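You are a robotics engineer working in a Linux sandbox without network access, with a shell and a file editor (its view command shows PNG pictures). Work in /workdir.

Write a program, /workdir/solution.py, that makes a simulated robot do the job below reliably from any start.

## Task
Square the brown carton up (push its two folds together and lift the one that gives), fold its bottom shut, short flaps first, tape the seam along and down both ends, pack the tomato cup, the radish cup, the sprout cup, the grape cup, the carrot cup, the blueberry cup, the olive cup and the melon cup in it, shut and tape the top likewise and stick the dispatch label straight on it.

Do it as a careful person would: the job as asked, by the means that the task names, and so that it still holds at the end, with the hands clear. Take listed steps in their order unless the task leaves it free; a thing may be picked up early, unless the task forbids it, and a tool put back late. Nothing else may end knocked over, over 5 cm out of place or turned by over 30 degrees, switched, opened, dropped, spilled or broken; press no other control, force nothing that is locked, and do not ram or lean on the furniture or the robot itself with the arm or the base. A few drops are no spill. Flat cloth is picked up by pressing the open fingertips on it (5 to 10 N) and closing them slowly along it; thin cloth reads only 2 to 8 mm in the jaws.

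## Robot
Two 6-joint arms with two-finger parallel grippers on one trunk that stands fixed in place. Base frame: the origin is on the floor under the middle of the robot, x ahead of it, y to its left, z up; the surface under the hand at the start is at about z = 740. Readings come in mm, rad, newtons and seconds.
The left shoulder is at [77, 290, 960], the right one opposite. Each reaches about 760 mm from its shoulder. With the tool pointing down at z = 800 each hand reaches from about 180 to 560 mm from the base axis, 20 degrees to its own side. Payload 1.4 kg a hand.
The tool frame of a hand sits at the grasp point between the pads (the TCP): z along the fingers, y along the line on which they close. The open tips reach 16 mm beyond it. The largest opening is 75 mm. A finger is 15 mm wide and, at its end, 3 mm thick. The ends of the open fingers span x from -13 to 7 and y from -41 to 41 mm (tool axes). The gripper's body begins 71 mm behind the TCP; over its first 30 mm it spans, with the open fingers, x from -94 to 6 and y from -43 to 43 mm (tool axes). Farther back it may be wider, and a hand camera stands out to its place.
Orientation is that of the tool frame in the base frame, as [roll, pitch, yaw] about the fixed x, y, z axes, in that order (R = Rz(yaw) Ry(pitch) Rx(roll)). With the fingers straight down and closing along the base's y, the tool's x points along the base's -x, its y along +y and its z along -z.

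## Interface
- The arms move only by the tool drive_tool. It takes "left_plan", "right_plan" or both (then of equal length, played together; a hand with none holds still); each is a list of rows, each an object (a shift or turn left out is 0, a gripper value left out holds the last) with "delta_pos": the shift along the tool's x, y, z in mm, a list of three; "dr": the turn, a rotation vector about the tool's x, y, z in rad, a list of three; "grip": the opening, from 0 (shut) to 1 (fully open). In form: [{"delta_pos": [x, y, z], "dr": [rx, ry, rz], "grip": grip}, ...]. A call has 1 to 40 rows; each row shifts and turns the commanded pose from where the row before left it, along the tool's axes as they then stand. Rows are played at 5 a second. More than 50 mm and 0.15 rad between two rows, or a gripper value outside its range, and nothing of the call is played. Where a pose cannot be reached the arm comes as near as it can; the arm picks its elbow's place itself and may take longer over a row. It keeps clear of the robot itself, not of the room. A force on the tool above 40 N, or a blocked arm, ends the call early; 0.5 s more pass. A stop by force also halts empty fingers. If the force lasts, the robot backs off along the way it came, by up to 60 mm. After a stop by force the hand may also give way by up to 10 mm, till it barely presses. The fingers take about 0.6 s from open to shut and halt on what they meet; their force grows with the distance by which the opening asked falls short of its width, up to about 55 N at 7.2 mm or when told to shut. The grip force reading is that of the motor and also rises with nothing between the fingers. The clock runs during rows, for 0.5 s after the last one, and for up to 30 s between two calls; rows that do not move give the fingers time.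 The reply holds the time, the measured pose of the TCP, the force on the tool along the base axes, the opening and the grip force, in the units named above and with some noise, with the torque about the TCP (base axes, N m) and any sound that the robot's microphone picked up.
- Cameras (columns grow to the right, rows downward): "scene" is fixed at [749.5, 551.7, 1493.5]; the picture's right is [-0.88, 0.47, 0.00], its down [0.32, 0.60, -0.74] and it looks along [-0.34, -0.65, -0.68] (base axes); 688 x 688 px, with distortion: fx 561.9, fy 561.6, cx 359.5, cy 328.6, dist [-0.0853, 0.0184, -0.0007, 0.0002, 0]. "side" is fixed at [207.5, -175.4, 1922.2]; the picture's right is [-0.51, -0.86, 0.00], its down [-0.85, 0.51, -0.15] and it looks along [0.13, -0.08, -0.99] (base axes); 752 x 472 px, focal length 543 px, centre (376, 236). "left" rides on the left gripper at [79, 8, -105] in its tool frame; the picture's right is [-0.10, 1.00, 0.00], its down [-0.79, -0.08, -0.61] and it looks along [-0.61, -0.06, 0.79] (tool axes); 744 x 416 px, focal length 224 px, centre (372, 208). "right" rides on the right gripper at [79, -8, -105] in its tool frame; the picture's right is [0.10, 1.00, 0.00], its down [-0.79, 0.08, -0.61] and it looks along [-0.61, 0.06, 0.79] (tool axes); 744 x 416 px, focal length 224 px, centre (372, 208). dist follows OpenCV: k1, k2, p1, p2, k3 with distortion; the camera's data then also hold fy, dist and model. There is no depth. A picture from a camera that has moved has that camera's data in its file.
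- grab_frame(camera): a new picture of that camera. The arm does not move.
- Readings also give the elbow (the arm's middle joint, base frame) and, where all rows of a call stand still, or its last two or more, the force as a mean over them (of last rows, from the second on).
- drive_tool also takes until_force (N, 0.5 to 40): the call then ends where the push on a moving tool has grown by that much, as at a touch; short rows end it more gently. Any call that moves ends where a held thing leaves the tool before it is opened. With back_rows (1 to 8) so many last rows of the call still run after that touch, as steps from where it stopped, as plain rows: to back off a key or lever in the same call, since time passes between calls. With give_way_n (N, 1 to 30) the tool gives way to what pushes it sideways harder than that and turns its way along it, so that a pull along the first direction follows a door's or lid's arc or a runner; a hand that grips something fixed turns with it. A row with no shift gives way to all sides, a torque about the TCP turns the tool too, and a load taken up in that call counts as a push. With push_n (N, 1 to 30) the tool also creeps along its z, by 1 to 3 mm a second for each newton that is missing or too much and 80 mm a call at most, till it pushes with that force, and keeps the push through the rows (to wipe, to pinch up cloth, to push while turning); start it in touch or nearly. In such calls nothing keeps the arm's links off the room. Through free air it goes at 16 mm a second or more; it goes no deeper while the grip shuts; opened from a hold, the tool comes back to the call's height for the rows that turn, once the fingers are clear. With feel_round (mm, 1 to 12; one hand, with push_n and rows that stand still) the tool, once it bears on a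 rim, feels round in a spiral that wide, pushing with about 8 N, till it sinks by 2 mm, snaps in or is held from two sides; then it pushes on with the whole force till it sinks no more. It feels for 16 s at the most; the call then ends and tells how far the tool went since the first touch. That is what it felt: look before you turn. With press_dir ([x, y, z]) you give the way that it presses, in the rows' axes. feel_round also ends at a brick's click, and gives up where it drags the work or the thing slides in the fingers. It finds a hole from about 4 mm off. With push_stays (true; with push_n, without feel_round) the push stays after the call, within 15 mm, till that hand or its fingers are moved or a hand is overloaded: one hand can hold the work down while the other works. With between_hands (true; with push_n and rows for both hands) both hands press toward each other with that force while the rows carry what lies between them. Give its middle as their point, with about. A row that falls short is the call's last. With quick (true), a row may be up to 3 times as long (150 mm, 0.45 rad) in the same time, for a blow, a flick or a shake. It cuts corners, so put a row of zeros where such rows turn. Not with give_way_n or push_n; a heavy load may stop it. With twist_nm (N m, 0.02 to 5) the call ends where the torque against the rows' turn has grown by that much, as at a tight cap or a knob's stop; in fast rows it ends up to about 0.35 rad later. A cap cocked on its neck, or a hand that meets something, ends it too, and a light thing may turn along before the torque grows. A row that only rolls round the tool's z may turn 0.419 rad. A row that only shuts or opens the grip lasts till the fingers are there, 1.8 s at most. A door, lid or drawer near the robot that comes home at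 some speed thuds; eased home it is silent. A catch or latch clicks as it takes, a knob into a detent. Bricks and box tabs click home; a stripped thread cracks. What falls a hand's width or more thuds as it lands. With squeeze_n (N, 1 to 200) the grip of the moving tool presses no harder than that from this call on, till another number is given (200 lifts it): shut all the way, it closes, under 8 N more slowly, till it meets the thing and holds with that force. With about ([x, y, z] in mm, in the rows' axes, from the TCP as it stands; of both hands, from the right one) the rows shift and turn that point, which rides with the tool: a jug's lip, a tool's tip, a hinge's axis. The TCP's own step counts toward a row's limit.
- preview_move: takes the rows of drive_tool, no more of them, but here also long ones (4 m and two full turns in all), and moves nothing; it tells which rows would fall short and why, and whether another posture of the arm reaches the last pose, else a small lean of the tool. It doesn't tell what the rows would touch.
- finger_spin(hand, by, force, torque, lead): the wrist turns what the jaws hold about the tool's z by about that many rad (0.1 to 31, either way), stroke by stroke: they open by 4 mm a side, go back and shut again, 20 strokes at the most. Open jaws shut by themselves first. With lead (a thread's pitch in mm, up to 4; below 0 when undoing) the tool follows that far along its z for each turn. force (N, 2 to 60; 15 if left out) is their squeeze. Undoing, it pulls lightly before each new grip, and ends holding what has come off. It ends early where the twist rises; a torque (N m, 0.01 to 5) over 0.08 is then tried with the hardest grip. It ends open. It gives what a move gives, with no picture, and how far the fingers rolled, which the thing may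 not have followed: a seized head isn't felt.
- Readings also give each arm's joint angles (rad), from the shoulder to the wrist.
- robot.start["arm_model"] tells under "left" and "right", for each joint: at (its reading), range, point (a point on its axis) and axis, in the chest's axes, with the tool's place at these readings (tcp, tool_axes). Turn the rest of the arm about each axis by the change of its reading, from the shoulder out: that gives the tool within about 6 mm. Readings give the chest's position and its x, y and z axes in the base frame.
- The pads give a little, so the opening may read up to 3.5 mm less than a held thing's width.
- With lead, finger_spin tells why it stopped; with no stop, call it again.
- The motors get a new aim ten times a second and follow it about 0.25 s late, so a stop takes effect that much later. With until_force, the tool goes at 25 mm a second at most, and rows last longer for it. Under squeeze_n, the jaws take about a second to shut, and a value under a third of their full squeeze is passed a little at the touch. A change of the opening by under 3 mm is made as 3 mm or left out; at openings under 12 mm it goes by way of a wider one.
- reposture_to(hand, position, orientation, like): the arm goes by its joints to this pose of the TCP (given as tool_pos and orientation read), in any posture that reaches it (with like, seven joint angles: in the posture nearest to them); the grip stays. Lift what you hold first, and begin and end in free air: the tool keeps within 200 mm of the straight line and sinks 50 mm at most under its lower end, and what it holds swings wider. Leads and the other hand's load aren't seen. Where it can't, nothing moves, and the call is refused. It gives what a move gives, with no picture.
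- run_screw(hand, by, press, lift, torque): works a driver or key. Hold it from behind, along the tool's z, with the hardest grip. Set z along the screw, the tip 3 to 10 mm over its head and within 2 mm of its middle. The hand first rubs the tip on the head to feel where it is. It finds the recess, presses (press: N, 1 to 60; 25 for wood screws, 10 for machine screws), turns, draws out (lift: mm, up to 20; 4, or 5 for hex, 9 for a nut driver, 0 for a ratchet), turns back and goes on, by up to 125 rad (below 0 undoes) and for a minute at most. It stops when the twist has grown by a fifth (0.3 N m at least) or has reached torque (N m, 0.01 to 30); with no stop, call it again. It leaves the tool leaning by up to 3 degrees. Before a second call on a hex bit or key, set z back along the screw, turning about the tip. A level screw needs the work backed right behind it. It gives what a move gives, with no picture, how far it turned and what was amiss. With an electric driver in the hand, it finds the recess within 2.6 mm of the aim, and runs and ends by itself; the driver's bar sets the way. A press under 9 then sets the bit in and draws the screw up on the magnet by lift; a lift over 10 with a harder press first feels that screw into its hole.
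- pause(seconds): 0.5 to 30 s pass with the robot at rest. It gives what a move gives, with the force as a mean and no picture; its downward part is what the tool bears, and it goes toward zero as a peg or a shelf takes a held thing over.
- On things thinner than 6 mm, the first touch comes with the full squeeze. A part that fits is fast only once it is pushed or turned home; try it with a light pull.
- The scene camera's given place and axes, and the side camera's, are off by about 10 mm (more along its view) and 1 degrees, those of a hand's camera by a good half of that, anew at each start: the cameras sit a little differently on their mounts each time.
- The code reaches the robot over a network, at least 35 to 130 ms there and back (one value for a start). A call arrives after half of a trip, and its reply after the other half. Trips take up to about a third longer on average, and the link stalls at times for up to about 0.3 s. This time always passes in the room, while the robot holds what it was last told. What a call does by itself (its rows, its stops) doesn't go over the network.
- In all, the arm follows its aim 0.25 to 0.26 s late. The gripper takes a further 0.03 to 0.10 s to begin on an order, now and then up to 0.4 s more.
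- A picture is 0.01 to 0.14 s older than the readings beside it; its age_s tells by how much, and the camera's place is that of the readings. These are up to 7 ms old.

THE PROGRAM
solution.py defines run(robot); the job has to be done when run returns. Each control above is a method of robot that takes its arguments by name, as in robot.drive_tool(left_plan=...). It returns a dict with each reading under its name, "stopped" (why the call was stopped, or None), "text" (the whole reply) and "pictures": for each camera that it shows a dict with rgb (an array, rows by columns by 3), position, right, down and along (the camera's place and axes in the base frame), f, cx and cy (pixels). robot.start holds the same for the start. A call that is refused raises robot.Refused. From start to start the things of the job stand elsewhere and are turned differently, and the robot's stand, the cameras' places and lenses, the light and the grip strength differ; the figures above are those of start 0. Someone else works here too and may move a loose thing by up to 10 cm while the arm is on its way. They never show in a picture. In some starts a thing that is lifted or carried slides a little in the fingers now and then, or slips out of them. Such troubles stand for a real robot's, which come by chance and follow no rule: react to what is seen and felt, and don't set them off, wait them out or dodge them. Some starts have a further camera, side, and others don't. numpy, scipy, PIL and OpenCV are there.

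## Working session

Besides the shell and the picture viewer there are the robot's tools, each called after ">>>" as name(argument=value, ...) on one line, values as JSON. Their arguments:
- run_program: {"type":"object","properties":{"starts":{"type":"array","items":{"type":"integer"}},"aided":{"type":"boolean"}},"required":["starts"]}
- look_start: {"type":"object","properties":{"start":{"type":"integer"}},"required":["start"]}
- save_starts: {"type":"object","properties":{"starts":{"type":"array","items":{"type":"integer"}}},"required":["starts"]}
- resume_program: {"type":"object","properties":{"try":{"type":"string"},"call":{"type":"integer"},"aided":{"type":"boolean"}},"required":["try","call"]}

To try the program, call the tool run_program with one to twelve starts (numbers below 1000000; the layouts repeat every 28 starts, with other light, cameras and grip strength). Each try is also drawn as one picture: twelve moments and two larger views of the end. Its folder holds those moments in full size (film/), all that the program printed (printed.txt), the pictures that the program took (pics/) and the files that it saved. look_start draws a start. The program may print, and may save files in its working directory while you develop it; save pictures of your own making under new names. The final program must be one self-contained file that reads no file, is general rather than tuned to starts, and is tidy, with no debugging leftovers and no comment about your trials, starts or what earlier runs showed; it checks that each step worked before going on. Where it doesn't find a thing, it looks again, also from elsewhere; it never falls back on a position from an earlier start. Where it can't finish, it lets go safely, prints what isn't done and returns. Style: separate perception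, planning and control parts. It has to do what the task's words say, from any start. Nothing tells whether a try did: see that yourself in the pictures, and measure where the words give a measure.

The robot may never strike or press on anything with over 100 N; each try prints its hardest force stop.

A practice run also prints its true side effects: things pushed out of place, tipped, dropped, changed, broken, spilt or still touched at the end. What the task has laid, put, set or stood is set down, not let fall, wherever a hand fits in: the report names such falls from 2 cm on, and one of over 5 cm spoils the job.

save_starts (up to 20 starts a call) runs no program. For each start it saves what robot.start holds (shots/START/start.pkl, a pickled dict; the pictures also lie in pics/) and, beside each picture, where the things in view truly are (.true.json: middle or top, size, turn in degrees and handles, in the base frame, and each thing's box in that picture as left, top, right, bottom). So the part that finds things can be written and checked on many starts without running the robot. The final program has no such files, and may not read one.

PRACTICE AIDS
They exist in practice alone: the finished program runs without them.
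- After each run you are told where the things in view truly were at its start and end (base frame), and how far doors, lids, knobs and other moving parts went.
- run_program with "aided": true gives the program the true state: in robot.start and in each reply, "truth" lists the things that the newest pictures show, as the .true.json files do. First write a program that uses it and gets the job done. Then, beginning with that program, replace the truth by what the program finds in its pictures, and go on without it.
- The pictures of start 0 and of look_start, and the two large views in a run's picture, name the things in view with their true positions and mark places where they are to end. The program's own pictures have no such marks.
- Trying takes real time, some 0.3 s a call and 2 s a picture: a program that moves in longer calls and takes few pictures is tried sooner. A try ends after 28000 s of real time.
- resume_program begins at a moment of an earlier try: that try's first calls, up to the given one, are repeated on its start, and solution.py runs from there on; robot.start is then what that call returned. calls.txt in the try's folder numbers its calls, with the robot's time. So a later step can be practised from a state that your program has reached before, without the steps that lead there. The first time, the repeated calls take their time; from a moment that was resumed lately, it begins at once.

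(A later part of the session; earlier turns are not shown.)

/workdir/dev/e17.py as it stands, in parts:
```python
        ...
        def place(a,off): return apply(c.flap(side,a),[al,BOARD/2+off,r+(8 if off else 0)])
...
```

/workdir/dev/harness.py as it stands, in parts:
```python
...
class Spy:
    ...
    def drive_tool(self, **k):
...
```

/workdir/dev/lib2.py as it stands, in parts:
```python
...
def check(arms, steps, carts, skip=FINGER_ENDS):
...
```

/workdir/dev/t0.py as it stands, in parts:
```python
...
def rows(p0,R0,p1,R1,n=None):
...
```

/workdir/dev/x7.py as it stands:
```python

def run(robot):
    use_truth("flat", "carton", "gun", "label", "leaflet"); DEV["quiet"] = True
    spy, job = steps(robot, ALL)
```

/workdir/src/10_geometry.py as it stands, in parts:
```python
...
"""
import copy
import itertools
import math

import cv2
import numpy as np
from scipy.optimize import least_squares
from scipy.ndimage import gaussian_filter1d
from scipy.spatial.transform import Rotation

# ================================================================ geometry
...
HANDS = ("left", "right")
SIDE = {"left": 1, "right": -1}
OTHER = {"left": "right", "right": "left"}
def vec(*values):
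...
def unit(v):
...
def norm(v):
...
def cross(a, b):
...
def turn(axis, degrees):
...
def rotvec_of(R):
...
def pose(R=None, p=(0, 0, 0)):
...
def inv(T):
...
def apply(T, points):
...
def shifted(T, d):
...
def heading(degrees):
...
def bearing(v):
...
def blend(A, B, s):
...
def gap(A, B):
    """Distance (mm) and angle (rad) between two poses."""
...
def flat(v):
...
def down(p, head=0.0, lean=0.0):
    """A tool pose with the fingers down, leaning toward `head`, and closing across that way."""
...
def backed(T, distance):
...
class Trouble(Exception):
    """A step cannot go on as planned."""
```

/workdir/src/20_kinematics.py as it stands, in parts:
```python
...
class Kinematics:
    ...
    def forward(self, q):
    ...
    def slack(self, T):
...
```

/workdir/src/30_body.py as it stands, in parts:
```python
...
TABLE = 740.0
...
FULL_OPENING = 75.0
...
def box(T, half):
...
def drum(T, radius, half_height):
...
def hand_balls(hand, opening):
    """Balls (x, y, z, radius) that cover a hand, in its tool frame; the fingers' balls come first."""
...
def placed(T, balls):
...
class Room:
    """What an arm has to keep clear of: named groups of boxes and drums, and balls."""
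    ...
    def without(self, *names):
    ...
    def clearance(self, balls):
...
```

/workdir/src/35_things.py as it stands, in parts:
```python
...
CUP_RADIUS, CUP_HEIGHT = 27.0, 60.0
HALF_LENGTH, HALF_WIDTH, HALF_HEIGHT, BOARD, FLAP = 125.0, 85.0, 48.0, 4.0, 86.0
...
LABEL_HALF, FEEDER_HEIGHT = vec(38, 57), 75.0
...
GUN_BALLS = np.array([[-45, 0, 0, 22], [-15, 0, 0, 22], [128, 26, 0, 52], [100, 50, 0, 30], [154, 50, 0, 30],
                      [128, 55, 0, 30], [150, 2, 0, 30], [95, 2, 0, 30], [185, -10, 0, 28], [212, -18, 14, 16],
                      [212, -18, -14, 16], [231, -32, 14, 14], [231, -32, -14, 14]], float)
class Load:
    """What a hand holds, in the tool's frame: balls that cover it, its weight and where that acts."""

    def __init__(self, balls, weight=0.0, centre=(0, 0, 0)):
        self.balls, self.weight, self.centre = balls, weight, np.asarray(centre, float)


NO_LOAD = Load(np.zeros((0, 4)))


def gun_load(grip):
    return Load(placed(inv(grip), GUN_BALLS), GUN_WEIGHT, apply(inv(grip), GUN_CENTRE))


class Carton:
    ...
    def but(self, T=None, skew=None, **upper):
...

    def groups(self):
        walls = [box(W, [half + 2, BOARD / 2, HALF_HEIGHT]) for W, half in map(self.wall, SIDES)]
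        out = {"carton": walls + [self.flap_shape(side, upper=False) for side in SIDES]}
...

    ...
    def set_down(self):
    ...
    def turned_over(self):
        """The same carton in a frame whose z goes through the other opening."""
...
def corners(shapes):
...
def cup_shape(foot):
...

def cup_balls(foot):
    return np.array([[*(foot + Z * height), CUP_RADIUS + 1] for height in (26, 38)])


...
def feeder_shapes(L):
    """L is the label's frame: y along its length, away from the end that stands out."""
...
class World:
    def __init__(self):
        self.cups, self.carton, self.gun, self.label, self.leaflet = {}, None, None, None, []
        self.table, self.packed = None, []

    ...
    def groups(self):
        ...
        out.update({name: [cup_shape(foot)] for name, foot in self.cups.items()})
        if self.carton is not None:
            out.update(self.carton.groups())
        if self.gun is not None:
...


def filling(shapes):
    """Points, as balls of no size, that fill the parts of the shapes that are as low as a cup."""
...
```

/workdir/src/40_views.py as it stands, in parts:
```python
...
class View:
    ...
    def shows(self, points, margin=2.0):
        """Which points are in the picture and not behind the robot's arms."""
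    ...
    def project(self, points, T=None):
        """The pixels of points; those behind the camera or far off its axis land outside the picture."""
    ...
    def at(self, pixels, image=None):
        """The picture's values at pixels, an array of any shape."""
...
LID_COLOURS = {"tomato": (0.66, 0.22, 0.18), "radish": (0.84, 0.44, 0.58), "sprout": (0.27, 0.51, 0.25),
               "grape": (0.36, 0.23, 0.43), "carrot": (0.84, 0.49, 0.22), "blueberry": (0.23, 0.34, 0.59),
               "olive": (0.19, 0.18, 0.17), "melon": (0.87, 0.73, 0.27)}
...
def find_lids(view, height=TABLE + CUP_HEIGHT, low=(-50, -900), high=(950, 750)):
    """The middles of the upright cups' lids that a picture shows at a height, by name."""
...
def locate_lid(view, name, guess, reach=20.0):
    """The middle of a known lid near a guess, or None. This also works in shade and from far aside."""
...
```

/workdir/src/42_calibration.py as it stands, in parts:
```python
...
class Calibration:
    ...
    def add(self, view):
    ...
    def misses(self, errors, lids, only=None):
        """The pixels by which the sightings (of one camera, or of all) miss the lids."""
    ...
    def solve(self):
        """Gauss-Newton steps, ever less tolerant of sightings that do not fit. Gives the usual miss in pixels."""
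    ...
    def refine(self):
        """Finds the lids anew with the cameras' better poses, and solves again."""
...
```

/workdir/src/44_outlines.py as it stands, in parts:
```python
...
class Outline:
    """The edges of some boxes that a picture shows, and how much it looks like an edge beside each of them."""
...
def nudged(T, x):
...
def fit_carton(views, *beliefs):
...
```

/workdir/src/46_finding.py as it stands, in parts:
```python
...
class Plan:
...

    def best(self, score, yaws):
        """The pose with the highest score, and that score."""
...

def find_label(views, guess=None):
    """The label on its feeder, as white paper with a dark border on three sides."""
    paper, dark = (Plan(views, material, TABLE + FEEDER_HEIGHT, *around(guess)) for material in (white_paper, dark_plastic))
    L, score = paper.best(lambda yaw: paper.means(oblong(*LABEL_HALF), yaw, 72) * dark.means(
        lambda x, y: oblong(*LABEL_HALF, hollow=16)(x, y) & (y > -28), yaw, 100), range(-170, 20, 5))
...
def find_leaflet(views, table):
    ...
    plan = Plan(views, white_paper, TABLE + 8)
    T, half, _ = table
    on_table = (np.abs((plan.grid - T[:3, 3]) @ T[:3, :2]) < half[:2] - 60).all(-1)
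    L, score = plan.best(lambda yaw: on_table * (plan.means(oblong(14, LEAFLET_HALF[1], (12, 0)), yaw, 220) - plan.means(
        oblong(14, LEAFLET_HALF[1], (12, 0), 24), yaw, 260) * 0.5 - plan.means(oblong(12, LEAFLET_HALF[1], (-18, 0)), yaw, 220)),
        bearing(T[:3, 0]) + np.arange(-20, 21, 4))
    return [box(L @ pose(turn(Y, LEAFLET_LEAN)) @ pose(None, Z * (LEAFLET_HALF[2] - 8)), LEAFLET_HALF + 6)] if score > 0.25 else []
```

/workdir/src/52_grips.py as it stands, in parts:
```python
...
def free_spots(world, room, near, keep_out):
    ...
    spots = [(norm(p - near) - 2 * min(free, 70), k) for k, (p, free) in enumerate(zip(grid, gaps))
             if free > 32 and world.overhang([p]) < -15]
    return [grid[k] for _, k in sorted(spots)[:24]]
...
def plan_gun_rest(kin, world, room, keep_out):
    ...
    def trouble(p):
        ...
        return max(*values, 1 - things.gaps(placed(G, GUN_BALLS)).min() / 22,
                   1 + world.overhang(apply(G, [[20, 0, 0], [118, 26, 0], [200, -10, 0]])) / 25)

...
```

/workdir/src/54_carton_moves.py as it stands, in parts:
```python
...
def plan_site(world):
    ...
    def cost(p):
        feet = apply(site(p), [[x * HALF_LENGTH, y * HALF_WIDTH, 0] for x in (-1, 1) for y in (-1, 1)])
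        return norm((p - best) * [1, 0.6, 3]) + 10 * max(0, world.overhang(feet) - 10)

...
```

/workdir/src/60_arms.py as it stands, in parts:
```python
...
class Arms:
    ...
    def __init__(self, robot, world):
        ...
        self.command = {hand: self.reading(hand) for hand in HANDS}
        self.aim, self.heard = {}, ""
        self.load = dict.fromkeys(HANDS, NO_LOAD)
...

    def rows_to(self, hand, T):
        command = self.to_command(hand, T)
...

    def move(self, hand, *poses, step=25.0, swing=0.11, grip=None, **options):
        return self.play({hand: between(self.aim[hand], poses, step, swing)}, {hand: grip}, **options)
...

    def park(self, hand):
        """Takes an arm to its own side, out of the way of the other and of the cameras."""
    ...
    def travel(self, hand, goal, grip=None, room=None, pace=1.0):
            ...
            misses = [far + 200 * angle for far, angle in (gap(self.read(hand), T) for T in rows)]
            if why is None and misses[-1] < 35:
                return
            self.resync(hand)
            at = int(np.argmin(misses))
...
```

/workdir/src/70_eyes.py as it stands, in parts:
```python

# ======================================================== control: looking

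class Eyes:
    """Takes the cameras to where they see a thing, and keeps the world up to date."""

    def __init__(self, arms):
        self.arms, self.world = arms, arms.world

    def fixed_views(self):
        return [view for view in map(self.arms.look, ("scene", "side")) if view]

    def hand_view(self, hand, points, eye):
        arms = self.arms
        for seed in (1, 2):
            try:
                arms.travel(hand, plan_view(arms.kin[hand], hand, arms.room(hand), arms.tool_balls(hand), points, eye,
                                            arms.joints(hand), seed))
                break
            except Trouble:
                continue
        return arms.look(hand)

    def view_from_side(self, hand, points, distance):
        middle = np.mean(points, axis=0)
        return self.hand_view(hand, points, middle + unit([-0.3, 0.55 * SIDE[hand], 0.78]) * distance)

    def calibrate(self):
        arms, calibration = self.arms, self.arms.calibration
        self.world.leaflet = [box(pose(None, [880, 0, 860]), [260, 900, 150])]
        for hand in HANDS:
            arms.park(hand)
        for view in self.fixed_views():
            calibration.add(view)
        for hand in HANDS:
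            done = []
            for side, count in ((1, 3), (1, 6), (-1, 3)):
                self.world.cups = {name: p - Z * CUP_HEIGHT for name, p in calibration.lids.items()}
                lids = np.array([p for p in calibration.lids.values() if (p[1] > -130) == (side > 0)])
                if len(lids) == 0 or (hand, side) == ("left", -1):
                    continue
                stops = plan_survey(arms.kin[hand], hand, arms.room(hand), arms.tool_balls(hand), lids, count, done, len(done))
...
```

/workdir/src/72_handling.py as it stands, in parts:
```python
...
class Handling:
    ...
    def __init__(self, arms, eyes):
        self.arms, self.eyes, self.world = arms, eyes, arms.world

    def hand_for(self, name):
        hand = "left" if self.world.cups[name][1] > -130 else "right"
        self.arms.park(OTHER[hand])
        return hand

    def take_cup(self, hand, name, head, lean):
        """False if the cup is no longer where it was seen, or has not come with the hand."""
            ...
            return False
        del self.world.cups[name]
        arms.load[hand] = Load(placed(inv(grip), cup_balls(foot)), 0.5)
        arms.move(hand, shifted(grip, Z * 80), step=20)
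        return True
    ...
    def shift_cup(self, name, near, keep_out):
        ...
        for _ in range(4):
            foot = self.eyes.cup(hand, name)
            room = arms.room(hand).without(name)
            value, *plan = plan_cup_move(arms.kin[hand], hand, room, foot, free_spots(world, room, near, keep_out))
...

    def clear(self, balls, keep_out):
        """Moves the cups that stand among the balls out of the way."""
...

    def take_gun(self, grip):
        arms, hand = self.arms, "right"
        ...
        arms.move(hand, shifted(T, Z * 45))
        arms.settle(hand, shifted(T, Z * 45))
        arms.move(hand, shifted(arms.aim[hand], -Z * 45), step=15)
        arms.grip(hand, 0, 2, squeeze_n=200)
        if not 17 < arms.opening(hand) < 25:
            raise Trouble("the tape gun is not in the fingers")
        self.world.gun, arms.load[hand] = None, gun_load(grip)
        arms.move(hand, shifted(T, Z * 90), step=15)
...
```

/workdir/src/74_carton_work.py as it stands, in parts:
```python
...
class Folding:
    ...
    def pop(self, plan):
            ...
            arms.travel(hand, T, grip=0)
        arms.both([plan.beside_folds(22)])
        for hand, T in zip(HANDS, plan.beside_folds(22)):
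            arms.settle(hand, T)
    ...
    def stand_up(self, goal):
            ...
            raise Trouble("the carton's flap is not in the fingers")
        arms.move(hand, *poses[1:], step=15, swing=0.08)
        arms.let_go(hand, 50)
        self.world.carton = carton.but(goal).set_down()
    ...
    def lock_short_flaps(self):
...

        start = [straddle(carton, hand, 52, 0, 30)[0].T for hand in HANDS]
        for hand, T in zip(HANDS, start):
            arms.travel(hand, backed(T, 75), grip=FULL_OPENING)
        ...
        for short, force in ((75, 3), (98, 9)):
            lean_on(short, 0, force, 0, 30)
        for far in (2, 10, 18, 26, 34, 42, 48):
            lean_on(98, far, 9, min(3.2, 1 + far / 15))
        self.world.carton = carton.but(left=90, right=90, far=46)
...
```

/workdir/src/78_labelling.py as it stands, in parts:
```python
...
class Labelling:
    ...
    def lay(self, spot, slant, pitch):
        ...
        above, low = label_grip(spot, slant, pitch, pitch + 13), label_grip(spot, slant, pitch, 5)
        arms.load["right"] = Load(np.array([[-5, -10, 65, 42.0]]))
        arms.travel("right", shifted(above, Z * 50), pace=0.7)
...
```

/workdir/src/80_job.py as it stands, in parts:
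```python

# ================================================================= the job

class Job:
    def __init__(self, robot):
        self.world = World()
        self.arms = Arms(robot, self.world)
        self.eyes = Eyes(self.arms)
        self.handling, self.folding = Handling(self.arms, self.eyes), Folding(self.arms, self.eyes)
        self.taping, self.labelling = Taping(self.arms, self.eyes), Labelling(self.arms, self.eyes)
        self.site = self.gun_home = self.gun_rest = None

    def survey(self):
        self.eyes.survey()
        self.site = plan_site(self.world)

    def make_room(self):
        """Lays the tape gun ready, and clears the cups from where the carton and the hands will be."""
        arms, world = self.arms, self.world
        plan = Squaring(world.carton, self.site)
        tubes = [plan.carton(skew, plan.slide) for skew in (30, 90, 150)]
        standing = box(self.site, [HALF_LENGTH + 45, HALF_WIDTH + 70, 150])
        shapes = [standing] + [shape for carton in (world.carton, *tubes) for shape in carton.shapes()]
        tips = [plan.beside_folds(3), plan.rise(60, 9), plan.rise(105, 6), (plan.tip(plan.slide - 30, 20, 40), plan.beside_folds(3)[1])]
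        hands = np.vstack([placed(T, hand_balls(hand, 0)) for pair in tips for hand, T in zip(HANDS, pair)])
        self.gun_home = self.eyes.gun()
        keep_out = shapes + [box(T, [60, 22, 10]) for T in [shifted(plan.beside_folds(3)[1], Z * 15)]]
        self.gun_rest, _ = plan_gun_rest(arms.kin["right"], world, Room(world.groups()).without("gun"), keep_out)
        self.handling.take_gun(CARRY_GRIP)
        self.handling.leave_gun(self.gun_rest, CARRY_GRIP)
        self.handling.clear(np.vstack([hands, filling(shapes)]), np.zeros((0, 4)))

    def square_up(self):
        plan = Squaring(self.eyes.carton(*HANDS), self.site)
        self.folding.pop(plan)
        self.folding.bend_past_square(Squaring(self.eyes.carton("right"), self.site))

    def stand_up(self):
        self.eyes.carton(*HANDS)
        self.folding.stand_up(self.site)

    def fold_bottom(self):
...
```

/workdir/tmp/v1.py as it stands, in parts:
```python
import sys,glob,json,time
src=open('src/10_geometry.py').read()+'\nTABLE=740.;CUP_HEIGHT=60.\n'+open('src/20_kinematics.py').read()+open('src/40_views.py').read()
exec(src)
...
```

```bash
cd /workdir && python3 - <<'E'
import re
def sub(path, *pairs):
    s = open(path).read()
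    for a, b in pairs:
        assert a in s, (path, a[:60])
        s = s.replace(a, b, 1)
    open(path, 'w').write(s)
def between(path, a, b, new):
    s = open(path).read(); i = s.index(a); j = s.index(b, i) if b else len(s)
    open(path, 'w').write(s[:i] + new + s[j:])
open('tmp/ed.py','w').write('''
def sub(path, *pairs):
    path='/workdir/'+path; s = open(path).read()
    for a, b in pairs:
        assert a in s, (path, a[:60])
        s = s.replace(a, b, 1)
    open(path, 'w').write(s)
def between(path, a, b, new):
    path='/workdir/'+path; s = open(path).read(); i = s.index(a); j = s.index(b, i) if b else len(s)
    open(path, 'w').write(s[:i] + new + s[j:])
''')
sub('src/10_geometry.py', ("import math\n", "import math\nimport re\n"),
    ("from scipy.optimize import least_squares\nfrom scipy.ndimage import gaussian_filter1d\n", "from scipy.ndimage import gaussian_filter1d\nfrom scipy.optimize import least_squares\n"),
    ('''    """A step cannot go on as planned."""''', '''    """A step cannot go on as planned."""


class Slip(Trouble):
    """A held thing has left the fingers."""'''))
sub('src/35_things.py',
    ('''    """What a hand holds, in the tool's frame: balls that cover it, its weight and where that acts."""

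    def __init__(self, balls, weight=0.0, centre=(0, 0, 0)):
        self.balls, self.weight, self.centre = balls, weight, np.asarray(centre, float)


NO_LOAD = Load(np.zeros((0, 4)))
''', '''    """What a hand holds: the least opening that it leaves and, in the tool's frame, balls that cover it, its weight
    and where that acts."""

    def __init__(self, name, width=0.0, balls=np.zeros((0, 4)), weight=0.0, centre=(0, 0, 0)):
        self.name, self.width, self.balls = name, width, balls
        self.weight, self.centre = weight, np.asarray(centre, float)


NO_LOAD, FLAP_LOAD = Load(None), Load("carton", 1.2)
'''), ("return Load(placed(inv(grip), GUN_BALLS)", 'return Load("tape gun", 15, placed(inv(grip), GUN_BALLS)'))
between('src/35_things.py', "        self.table, self.packed = None, []", "    def groups(self):\n        out = dict(FIXED", '''        self.table, self.packed, self.fallen = None, [], {}

    def overhang(self, points):
        """How far the points stand out beyond the table; below 0 if they are all on it."""
        T, half, _ = self.table
        return float((np.abs(apply(inv(T), points))[..., :2] - half[:2]).max())

''')
sub('src/35_things.py', ("        if self.carton is not None:\n", "        out.update({name: [lying_cup_shape(C)] for name, C in self.fallen.items()})\n        if self.carton is not None:\n"),
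    ("def cup_balls(foot):", '''def lying_cup_shape(C):
    """C is the cup's frame: at its foot, with z toward the lid."""
    return drum(C @ pose(None, Z * CUP_HEIGHT / 2), CUP_RADIUS + 1, CUP_HEIGHT / 2)


def cup_balls(foot):'''))
sub('src/52_grips.py', ("world.overhang([p]) < -15", "world.overhang(p) < -70"),
    ("1 + world.overhang(apply(G, [[20, 0, 0], [118, 26, 0], [200, -10, 0]])) / 25", "1 + world.overhang(apply(G, [[40, 0, 0], [128, 26, 0], [200, -10, 0]])) / 40"))
sub('src/54_carton_moves.py', ("world.overhang(feet) - 10)", "world.overhang(feet) + 15)"))
sub('src/46_finding.py', ("def find_label(views, guess=None):", "def find_label(views, table, guess=None):"),
    ("paper.best(lambda yaw: paper.means(oblong(*LABEL_HALF), yaw, 72) * dark.means(", "paper.best(lambda yaw: paper.over(table, 30) * paper.means(oblong(*LABEL_HALF), yaw, 72) * dark.means("),
    ('''    def best(self, score, yaws):''', '''    def over(self, table, margin):
        T, half, _ = table
        return (np.abs((self.grid - T[:3, 3]) @ T[:3, :2]) < half[:2] - margin).all(-1)

    def best(self, score, yaws):'''),
    ('''    T, half, _ = table
    on_table = (np.abs((plan.grid - T[:3, 3]) @ T[:3, :2]) < half[:2] - 60).all(-1)
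''', '''    on_table = plan.over(table, 60)
'''), ("bearing(T[:3, 0]) + np.arange(-20, 21, 4))", "bearing(table[0][:3, 0]) + np.arange(-20, 21, 4))"))
open('src/46_finding.py', 'a').write('''

def median_look(views, material, points):
    """How much points look like a material to the pictures that show them; NaN where none does."""
    looks = np.ma.array([view.at(view.project(points), material(view).astype(np.float32)) for view in views],
                        mask=[~view.shows(points) for view in views])
    return np.ma.median(looks, axis=0).filled(np.nan)


def tape_cover(views, carton):
    """The shares of the seam, and of the top 30 mm of the left and the right wall, that are seen to be under tape."""
    top, end = HALF_HEIGHT + BOARD / 2, HALF_LENGTH + BOARD
    stretches = [(Z, [[x, 0, top] for x in range(-115, 116, 10)])] \\
        + [(X * side, [[end * side, 0, top - down] for down in range(10, 31, 5)]) for side in (-1, 1)]
    covers = []
    for normal, line in stretches:
        points = apply(carton.T, np.array(line)[:, None] + Y * vec(-8, 0, 8)[:, None]).reshape(-1, 3)
        facing = [view for view in views if unit(view.eye - points.mean(0)) @ carton.T[:3, :3] @ normal > 0.25]
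        looks = median_look(facing, brown_tape, points) if facing else np.full(1, np.nan)
        covers.append(np.mean(looks[~np.isnan(looks)] > 0.4) if np.isnan(looks).mean() < 0.6 else np.nan)
    return np.array(covers)


def find_stuck_label(views, spot):
    """The label on the carton's top."""
    paper = Plan(views, white_paper, spot[2, 3], *around(spot))
    top = box(spot, [170, 170, 0])
    L, score = paper.best(lambda yaw: paper.over(top, 0) * (paper.means(oblong(*LABEL_HALF), yaw, 72) - paper.means(
        oblong(*LABEL_HALF, hollow=12), yaw, 100)), bearing(spot[:3, 0]) + np.arange(-45, 46, 3))
    x, share = fit_shapes([Outline(view, white_paper) for view in views], lambda x: [box(nudged(L, x), [*LABEL_HALF, 0.5])],
                          vec(8, 8, 4), (9, 5, 4))
    return nudged(L, x) if score > 0.35 and share > 0.5 else None
''')

# ---- arms
sub('src/60_arms.py', ('self.aim, self.heard = {}, ""', 'self.aim, self.heard, self.adrift = {}, "", set()'))
between('src/60_arms.py', "    def rows_to(self", "    def move(self", '''    def row_to(self, hand, T):
        command = self.to_command(hand, T)
        step = inv(self.command[hand]) @ command
        far, angle = gap(np.eye(4), step)
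        step = blend(np.eye(4), step, min(1.0, 49 / max(far, 1), 0.148 / max(angle, 0.01)))
        self.aim[hand], self.command[hand] = T, self.command[hand] @ step
        return {"delta_pos": step[:3, 3].tolist(), "dr": rotvec_of(step[:3, :3]).tolist()}

    def drive(self, paths, grips, options):
        """One call of the robot. Gives the number of rows played, and why it ended early or None."""
        plans, commands = {}, {}
        for hand, path in paths.items():
            rows, commands[hand] = zip(*[(self.row_to(hand, T), self.command[hand]) for T in path])
            if grips.get(hand) is not None:
                rows[0]["grip"] = min(1.0, max(0.0, grips[hand] / FULL_OPENING))
            plans[hand + "_plan"] = list(rows)
        self.state = self.robot.drive_tool(**plans, **options)
        text, why, played = self.state["text"], self.state["stopped"], len(rows)
        self.heard += " ".join(line for line in text.split("\\n") if line.startswith("heard"))
        if why:
            played = int(np.clip(int(re.search(r"\\d+|$", why).group() or played), 1, played))
            for hand, path in paths.items():
                self.aim[hand], self.command[hand] = path[played - 1], commands[hand][played - 1]
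            self.adrift.update(paths)
        self.resync(*[hand for hand in HANDS if hand + " hand" in (why or "") or hand + " hand out of reach" in text])
        return played, why or ("out of reach" if "out of reach" in text else None)

    def play(self, paths, grips=None, **options):
        """Plays poses, one a row, for one hand or both. Gives None, or why the move ended early. The robot also stops
        where a finger merely loses touch; then the move goes on."""
        self.heard, aims, alarms = "", dict(self.aim), 0
        while any(paths.values()):
            count = max(map(len, paths.values()))
            paths = {hand: path + path[-1:] * (count - len(path)) for hand, path in paths.items()}
            played, why = self.drive({hand: path[:40] for hand, path in paths.items()}, grips or {}, options)
            if why and ("left the tool" not in why or alarms > 4):
                return why
            if why:
                hand, alarms = "left" if "left hand" in why else "right", alarms + 1
                self.check_hold(hand, 1.0)
                paths = {h: path + path[-1:] * 2 for h, path in {hand: [aims[hand]] * count, **paths}.items()}
            paths = {hand: path[played:] for hand, path in paths.items()}
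        for hand in HANDS:
            self.check_hold(hand)
        return None

    def check_hold(self, hand, wait=0.0):
        load = self.load[hand]
        if load.width and wait:
            self.pause(wait)
        if self.opening(hand) < load.width - 0.01 and load.width:
            self.load[hand] = NO_LOAD
            raise Slip("the %s has slipped out of the %s hand" % (load.name, hand))

    def resync(self, *hands):
        """After a stop, the robot's command is where its tool stands."""
        for hand in hands:
            self.command[hand], self.aim[hand] = self.reading(hand), self.read(hand)
            self.adrift.add(hand)

    def anchor(self, hand):
        """In free air, tells the robot outright where the hand is meant to be, as rows only tell it by how much to move."""
        command = self.command[hand]
        try:
            self.state = self.robot.reposture_to(hand=hand, position=command[:3, 3].tolist(), like=self.state[hand + "_joint angles"],
                                                 orientation=Rotation.from_matrix(command[:3, :3]).as_euler("xyz").tolist())
            self.adrift.discard(hand)
        except self.robot.Refused:
            pass

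''')
sub('src/60_arms.py', ('''            if why is None and misses[-1] < 35:
                return
''', '''            if why is None and misses[-1] < 35:
                return self.anchor(hand) if hand in self.adrift else None
'''), ('''    def park(self, hand):''', '''    def withdraw(self, hand):
        """Takes an empty hand off whatever it touches."""
        if self.opening(hand) < 8 or self.load[hand].name:
            self.let_go(hand, self.opening(hand) + 15)
        if self.room(hand).clearance(self.balls(hand)) < 25:
            here = self.read(hand)
            self.move(hand, here, backed(here, 30), shifted(backed(here, 50), Z * 35), step=12)

    def park(self, hand):'''))

open('src/70_eyes.py', 'w').write('''

# ======================================================== control: looking

UNSEEN = [box(pose(None, [880, 0, 860]), [260, 900, 150])]
OVERVIEWS = {"left": [(430, 250), (520, 0), (330, 480), (680, 300)], "right": [(430, -450), (520, -150), (330, -650), (620, -500)]}


class Eyes:
    """Takes the cameras to where they see a thing, and keeps the world up to date."""

    def __init__(self, arms):
        self.arms, self.world = arms, arms.world

    def fixed_views(self):
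        return [view for view in map(self.arms.look, ("scene", "side")) if view]

    def hand_view(self, hand, points, eye):
        arms = self.arms
        for seed in (1, 2):
            try:
                arms.travel(hand, plan_view(arms.kin[hand], hand, arms.room(hand), arms.tool_balls(hand), points, eye,
                                            arms.joints(hand), seed))
                break
            except Slip:
                raise
            except Trouble:
                continue
        return arms.look(hand)

    def view_from(self, hand, points, way, distance):
        """A picture from a direction whose y counts toward the hand's own side."""
        return self.hand_view(hand, points, np.mean(points, axis=0) + unit(vec(*way) * vec(1, SIDE[hand], 1)) * distance)

    def overview(self, hand, spot):
        self.arms.park(OTHER[hand])
        return self.view_from(hand, [vec(*spot, TABLE) + heading(way) * 130 for way in range(0, 360, 90)], (-0.25, 0.1, 1), 400)

    def calibrate(self):
        """Each hand looks at the lids in many postures."""
        arms, calibration = self.arms, self.arms.calibration
        for hand in HANDS:
            arms.park(OTHER[hand])
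            done = []
            for count, main in ((3, True), (6, True), (3, False)):
                self.world.cups = {name: p - Z * CUP_HEIGHT for name, p in calibration.lids.items()}
                lids = np.array(list(calibration.lids.values()))
                grouped = np.linalg.norm(lids - np.median(lids, axis=0), axis=1) < 450
                lids = lids[grouped if main else ~grouped & (lids[:, 1] * SIDE[hand] > 0)]
                stops = len(lids) and plan_survey(arms.kin[hand], hand, arms.room(hand), arms.tool_balls(hand), lids, count, done, len(done))
                while stops:
                    done.append(stops.pop(int(np.argmin(np.linalg.norm(np.array(stops) - arms.joints(hand), axis=1)))))
                    with contextlib.suppress(Trouble):
                        arms.travel(hand, arms.kin[hand].forward(done[-1]))
                    calibration.add(arms.look(hand))
                calibration.solve()
                arms.recalibrated()

    def take_stock(self):
        """Finds the things in all pictures so far. Gives the names of those that are missing."""
        world, calibration = self.world, self.arms.calibration
        calibration.refine()
        self.arms.recalibrated()
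        views = calibration.views
        world.cups = {name: p - Z * CUP_HEIGHT for name, p in calibration.lids.items()}
        world.carton, world.gun = find_flat_carton(views), find_gun(views)
        if world.carton is not None:
            world.table = find_table(views, world.carton)
            world.label, world.leaflet = find_label(views, world.table), find_leaflet(views, world.table) or UNSEEN
        things = {"carton": world.carton, "tape gun": world.gun, "label": world.label}
        return [name for name in things if things[name] is None] + [name + " cup" for name in LID_COLOURS if name not in world.cups]

    def survey(self):
        arms, calibration = self.arms, self.arms.calibration
        self.world.leaflet = UNSEEN
        for hand in HANDS:
            arms.park(hand)
        for view in self.fixed_views():
            calibration.add(view)
        for hand in HANDS:
            for spot in OVERVIEWS[hand][:2]:
                calibration.add(self.overview(hand, spot))
        if len(calibration.lids) < 3:
            raise Trouble("the cups are not to be seen")
        self.calibrate()
        if self.take_stock():
            for hand in HANDS:
                for spot in OVERVIEWS[hand][2:]:
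                    calibration.add(self.overview(hand, spot))
            missing = self.take_stock()
            if missing:
                raise Trouble("not found: " + ", ".join(missing))

    def note_cups(self, view, *names):
        """Takes from a picture the places of the named cups on the table, and of others that have been moved."""
        world, found = self.world, find_lids(view)
        for name, lid in found.items():
            standing = name in world.cups and name not in world.packed
            if name in names or (standing and norm(flat(lid - world.cups[name])) > 4 * view.doubt):
                world.cups[name] = lid - Z * CUP_HEIGHT
        return found

    def fit(self, views, or_else=()):
        """Takes the carton from pictures; it may be as believed, or as one of the others. False if it is neither."""
        beliefs = [self.world.carton, *or_else]
        carton, share = fit_carton(views, *beliefs)
        if share < 0.75:
            aside = [belief.but(nudged(belief.T, [*heading(way)[:2] * 60, 0])) for belief in beliefs for way in range(0, 360, 60)]
            carton, share = fit_carton(views, carton, *aside)
        if share > 0.6:
            self.world.carton = carton
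        return share > 0.6

    def carton(self, *hands, or_else=()):
        """Looks at the carton with the fixed cameras and those of the named hands, if need be from a second place."""
        points = corners(self.world.carton.shapes())[::5]
        for way in ((-0.3, 0.55, 0.78), (-0.45, 0.3, 0.85)):
            self.views = [self.view_from(hand, points, way, 400) for hand in hands] + self.fixed_views()
            for view in self.views:
                self.note_cups(view)
            if self.fit(self.views, or_else):
                return self.world.carton
        raise Trouble("the carton is not as it should be")

    def gun(self):
        for way, distance in (((-0.25, 0, 1), 290), ((-0.3, 0.4, 0.85), 380)):
            view = self.view_from("right", apply(self.world.gun, [[-60, 0, 0], [130, 65, 20], [165, 0, 20]]), way, distance)
            found = find_gun([view] + self.fixed_views() * (distance > 300), self.world.gun)
            if found is not None:
                self.world.gun = found
                return found
        raise Trouble("the tape gun is not to be seen")

    def label(self):
        L = self.world.label
        for back, up in ((70, 200), (40, 300)):
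            view = self.hand_view("right", corners(feeder_shapes(L)), L[:3, 3] - L[:3, 1] * back + Z * up)
            found = find_label([view], self.world.table, L)
            if found is not None:
                self.world.label = found
                return found
        raise Trouble("the label is not on its feeder")

    def stuck_label(self):
        spot = label_spot(self.world.carton)
        return find_stuck_label([self.view_from("left", corners([box(spot, [60, 80, 0])]), (-0.25, 0.3, 1), 260)], spot)

    def cup(self, hand, name):
        """Where a cup stands on the table, or None if it is not seen standing near its last place."""
        lid = self.world.cups[name] + Z * CUP_HEIGHT
        back = unit(flat(self.arms.kin[hand].base - lid))
        for eye in (lid + back * 130 + Z * 250, lid + back * 60 + cross(back, Z) * 60 + Z * 330):
            if name in self.note_cups(self.hand_view(hand, lid, eye), name):
                return self.world.cups[name]
        return None

    def contents(self, hand):
        """Looks into the carton from above. Gives the names of the cups that stand in it."""
        world, floor = self.world, apply(self.world.carton.T, Z * FLOOR)
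        view = self.hand_view(hand, apply(world.carton.T, [[x, y, 60] for x in (-110, 110) for y in (-70, 70)]), floor + Z * 400)
        self.fit([view] + self.fixed_views())
        lids = {name: locate_lid(view, name, world.cups[name] + Z * CUP_HEIGHT, 30) for name in world.packed}
        world.cups.update({name: lid - Z * CUP_HEIGHT for name, lid in lids.items() if lid is not None})
        return [name for name, lid in lids.items() if lid is not None]
''')
sub('src/10_geometry.py', ("import copy\n", "import contextlib\nimport copy\n"))
sub('src/70_eyes.py', ("self.arms, self.world = arms, arms.world", "self.arms, self.world, self.views = arms, arms.world, []"))

sub('src/72_handling.py', ('''        hand = "left" if self.world.cups[name][1] > -130 else "right"
''', '''        hand = min(HANDS, key=lambda hand: norm(flat(self.world.cups[name] - self.arms.kin[hand].base)) - 70 * SIDE[hand])
'''), ("Load(placed(inv(grip), cup_balls(foot)), 0.5)", 'Load(name, 40, placed(inv(grip), cup_balls(foot)), 0.5)'),
 ("            foot = self.eyes.cup(hand, name)\n            room", "            foot = self.find(hand, name)\n            room"),
 ("            foot = self.eyes.cup(hand, name)\n            kin", "            foot = self.find(hand, name)\n            kin"),
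 ('''    def take_cup(self''', '''    def find(self, hand, name):
        foot = self.eyes.cup(hand, name)
        if foot is None:
            raise Trouble("the %s cup is not to be seen" % name)
        return foot

    def take_cup(self'''),
 ('''        if not 17 < arms.opening(hand) < 25:
''', '''        if not 17 < arms.opening(hand) < 25:
            arms.let_go(hand, 52)
'''),
 ('''        arms.settle(hand, shifted(T, Z * 45))
''', '''        arms.settle(hand, shifted(T, Z * 45))
        seen = find_gun([arms.look(hand)], self.world.gun)
        if seen is not None and gap(seen, self.world.gun)[0] > 14:
            raise Trouble("the tape gun has been moved")
'''))
sub('src/74_carton_work.py', ('''        arms.both([plan.beside_folds(22)])
''', '''        before = self.world.carton
        if self.eyes.fit([*map(arms.look, HANDS), *self.eyes.fixed_views()]) and gap(before.T, self.world.carton.T)[0] > 10:
            raise Trouble("the carton has been moved")
        arms.both([plan.beside_folds(22)])
'''), ('''        arms.move(hand, *poses[1:], step=15, swing=0.08)
''', '''        arms.load[hand] = FLAP_LOAD
        arms.move(hand, *poses[1:], step=15, swing=0.08)
'''), ('''        start = [straddle(carton, hand, 52, 0, 30)[0].T for hand in HANDS]
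''', '''        bent = float(np.clip(carton.upper["far"], 0, 40))
        start = [straddle(carton, hand, 52, bent, 30)[0].T for hand in HANDS]
'''), ("lean_on(short, 0, force, 0, 30)", "lean_on(short, bent, force, 0, 30)"), ("lean_on(98, far, 9,", "lean_on(98, max(far, bent), 9,"))
sub('src/78_labelling.py', ("Load(np.array([[-5, -10, 65, 42.0]]))", 'Load("label", 0, np.array([[-5, -10, 65, 42.0]]))'))
open('src/76_taping.py', 'a').write('''
    def lay_strip(self):
        self.start_strip()
        self.run_along()
        self.brace()
        self.end_strip()
        self.cut()
''')

open('src/80_job.py', 'w').write('''

# ================================================================= the job

class Job:
    """The steps, each with its check."""

    def __init__(self, robot):
        self.world = World()
        self.arms = Arms(robot, self.world)
        self.eyes = Eyes(self.arms)
        self.handling, self.folding = Handling(self.arms, self.eyes), Folding(self.arms, self.eyes)
        self.taping, self.labelling = Taping(self.arms, self.eyes), Labelling(self.arms, self.eyes)
        self.site = self.gun_home = self.gun_rest = None

    def steps(self):
        return [("find the things", self.survey), ("lay the tape gun ready", self.ready_gun),
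                ("square the carton up", self.square_up), ("stand it up", self.stand_up),
                ("shut and tape its bottom", self.seal_bottom), ("turn it over", self.turn_over),
                ("pack the cups", self.pack), ("shut and tape its top", self.seal_top),
                ("stick the label on", self.label), ("put the tape gun back", self.gun_back)]

    def free_hands(self):
        """Sets down what the hands hold, and takes them off the work."""
        arms = self.arms
        for hand in HANDS:
            if arms.load[hand].name in (None, "carton", "label"):
                arms.withdraw(hand)
        for hand in HANDS:
            self.handling.put_aside(hand, self.gun_rest)

    def insist(self, action, done, failure, tries=3):
        """Does an action till a check finds it done."""
        for _ in range(tries):
            try:
                action()
            except Trouble as trouble:
                print("Trouble:", trouble)
                self.free_hands()
            if done():
                return
        raise Trouble(failure)

    def survey(self):
        self.eyes.survey()
        self.site = plan_site(self.world)
        if min(self.arms.kin[hand].slack(down(self.site[:3, 3], 0)) for hand in HANDS) < 0:
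            raise Trouble("no part of the table is in reach of both hands")

    def move_gun(self, G):
        def carry():
            self.handling.take_gun(CARRY_GRIP)
            self.handling.leave_gun(G, CARRY_GRIP)

        def there():
            far, angle = gap(self.eyes.gun(), G)
            return far < 25 and angle < 0.25

        self.insist(carry, there, "the tape gun does not get to its place")

    def ready_gun(self):
        self.gun_home = self.eyes.gun()
        shapes, _ = work_space(self.world.carton, self.site)
        self.gun_rest, _ = plan_gun_rest(self.arms.kin["right"], self.world, Room(self.world.groups()).without("gun"), shapes)
        self.move_gun(self.gun_rest)

    def make_room(self):
        shapes, hands = work_space(self.world.carton, self.site)
        self.handling.clear(np.vstack([hands, filling(shapes)]))

    def square_up(self):
        eyes, world = self.eyes, self.world

        def skew():
            plan = Squaring(world.carton, self.site)
            return eyes.carton(*HANDS, or_else=[plan.carton(other) for other in (2, 45, 88)]).skew

        def pop():
            self.make_room()
            self.folding.pop(Squaring(eyes.carton(*HANDS), self.site))

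        self.insist(pop, lambda: skew() > 20, "the carton does not open")
        self.insist(lambda: self.folding.bend_past_square(Squaring(world.carton, self.site)), lambda: skew() > 78,
                    "the carton does not stay square")

    def carry_carton(self, carry, goal, turned=False):
        """Has the carton carried to a pose, on another of its sides."""
        before = self.world.carton

        def there():
            carton = self.eyes.carton(*HANDS, or_else=[before, after])
            return carton.T[:3, 2] @ after.T[:3, 2] > 0.9 and gap(carton.T, after.T)[0] < 45

        after = before.but(goal).set_down()
        after = after.turned_over() if turned else after
        self.insist(lambda: carry(goal), there, "the carton does not turn as it should")

    def stand_up(self):
        self.carry_carton(self.folding.stand_up, self.site)

    def turn_over(self):
        self.carry_carton(self.folding.lay_down, self.site @ pose(turn(X, -90), Y * 40), turned=True)
        self.carry_carton(self.folding.stand_up, shifted(self.site, Y * 55 - X * 10))

    def flaps(self, *hands, **other):
        """The upper flaps' angles: as believed, or else as given."""
        return self.eyes.carton(*hands, or_else=[self.world.carton.but(**other)] if other else []).upper

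    def seal(self):
        """Folds the long flaps over the short ones, and tapes them."""
        def fold_and_tape():
            self.arms.park("right")
            self.folding.shut_long_flaps()
            if min(self.flaps("right", near=55, far=55)[side] for side in ("near", "far")) < 80:
                raise Trouble("the long flaps are not shut")
            self.handling.take_gun(TAPING_GRIP)
            self.taping.lay_strip()
            self.arms.park("left")
            self.handling.leave_gun(self.gun_rest, TAPING_GRIP)

        def taped():
            shut = min(self.flaps(*HANDS, near=55, far=55).values()) > 80
            return shut and not (tape_cover(self.eyes.views, self.world.carton) < [0.85, 0.6, 0.6]).any()

        self.insist(fold_and_tape, taped, "the seam is not taped along and down both ends")

    def seal_bottom(self):
        self.insist(lambda: self.folding.crease_short_flaps(148),
                    lambda: min(self.flaps(*HANDS, left=45, right=45)[side] for side in HANDS) > 82, "the short flaps do not stay down")
        self.seal()

    def pack(self):
        for hand in HANDS:
            self.arms.park(hand)
        self.eyes.contents("left")
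        for name, slot in zip(LID_COLOURS, SLOTS):
            def inside():
                self.arms.park("right")
                return name in self.eyes.contents("left")

            if name not in self.world.packed:
                self.insist(lambda: self.handling.pack(name, slot), inside, "the %s cup is not in the carton" % name)

    def seal_top(self):
        goal = shifted(self.site, X * 30) @ pose(turn(Z, 4))

        def lock():
            self.folding.lock_short_flaps()
            self.folding.crease_far_flap()

        def locked():
            flaps = self.flaps(*HANDS, left=65, right=65, far=15)
            return min(flaps["left"], flaps["right"]) > 78 and flaps["far"] > 35

        self.insist(lambda: self.folding.slide(goal), lambda: norm(flat(self.eyes.carton(*HANDS).T[:3, 3] - goal[:3, 3])) < 20,
                    "the carton does not slide")
        self.insist(lambda: self.folding.crease_short_flaps(100),
                    lambda: min(self.flaps(*HANDS, left=20, right=20)[side] for side in HANDS) > 50, "the short flaps do not bend")
        self.insist(lock, locked, "the short flaps do not stay under the far one")
        self.seal()

    def label(self):
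        arms, world = self.arms, self.world

        def stick():
            spot = label_spot(world.carton)
            arms.park("left")
            L = self.eyes.label()
            slant, first, last = plan_label(arms.kin["right"], arms.room("right"), L, spot)
            self.labelling.take(L, slant, first)
            self.labelling.lay(spot, slant, last)
            arms.park("right")
            self.labelling.rub_down(spot)

        def straight():
            self.eyes.carton("left")
            L = self.eyes.stuck_label()
            return L is not None and gap(L, label_spot(world.carton))[1] < math.radians(8)

        self.insist(stick, straight, "the label is not straight on the carton")
        arms.park("left")

    def gun_back(self):
        self.move_gun(self.gun_home)
''')
open('src/90_run.py','w').write('''

def run(robot):
    job = Job(robot)
    steps = job.steps()
    try:
        while steps:
            steps[0][1]()
            steps.pop(0)
    except (Trouble, robot.Refused) as trouble:
        print("Stopped: %s. Not done: %s." % (trouble, ", ".join(name for name, _ in steps)))
        with contextlib.suppress(Trouble, robot.Refused):
            job.free_hands()
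    for hand in HANDS:
        with contextlib.suppress(Trouble, robot.Refused):
            job.arms.park(hand)
''')
open('src/54_carton_moves.py','a').write('''

def work_space(carton, site):
    """The shapes that the carton passes through from lying flat to being packed, and balls for the hands that open it."""
    plan = Squaring(carton, site)
    tubes = [plan.carton(skew, plan.slide) for skew in (30, 90, 150)]
    tips = [plan.beside_folds(3), plan.rise(60, 9), plan.rise(105, 6), (plan.tip(plan.slide - 30, 20, 40), plan.beside_folds(3)[1])]
    shapes = [box(site @ pose(None, [-20, 15, 0]), [HALF_LENGTH + 65, HALF_WIDTH + 85, 150]),
              box(shifted(plan.beside_folds(3)[1], Z * 15), [60, 22, 10])]
    return shapes + [shape for tube in (carton, *tubes) for shape in tube.shapes()], \\
        np.vstack([placed(T, hand_balls(hand, 0)) for pair in tips for hand, T in zip(HANDS, pair)])
''')
between('src/72_handling.py', "    def clear(self", "    def take_gun", '''    def clear(self, balls):
        """Moves the cups that stand among the balls out of the way."""
        for name, foot in list(self.world.cups.items()):
            if Room({name: [cup_shape(foot)]}).clearance(balls) < 12:
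                self.shift_cup(name, foot, balls)

    def put_aside(self, hand, gun_rest):
        """Sets down the cup or the gun that a hand holds."""
        arms, load = self.arms, self.arms.load[hand]
        if load.name == "tape gun":
            arms.move(hand, shifted(arms.read(hand), Z * 40), step=10)
            self.leave_gun(gun_rest, self.gun_grip)
        elif load.name in LID_COLOURS:
            room = arms.room(hand)
            spots = free_spots(self.world, room, arms.read(hand)[:3, 3], np.zeros((0, 4)))
            _, head, k = min((*grip_options(arms.kin[hand], hand, room, spot, self.lean), k) for k, spot in enumerate(spots))
            self.leave_cup(hand, load.name, spots[k], head, self.lean)

''')
sub('src/72_handling.py', ("arms, eyes, arms.world\n", "arms, eyes, arms.world\n        self.gun_grip = self.lean = None\n"),
  ("        del self.world.cups[name]\n", "        del self.world.cups[name]\n        self.lean = lean\n"),
  ("self.world.gun, arms.load[hand] = None, gun_load(grip)", "self.world.gun, self.gun_grip, arms.load[hand] = None, grip, gun_load(grip)"))
E
cat mk.sh
```

```text
#!/bin/bash
# usage: mk.sh exp.py  -> solution.py = src + harness + exp
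cd /workdir; cat src/*.py dev/harness.py dev/truth.py "$@" > solution.py; python3 -m py_compile solution.py
```

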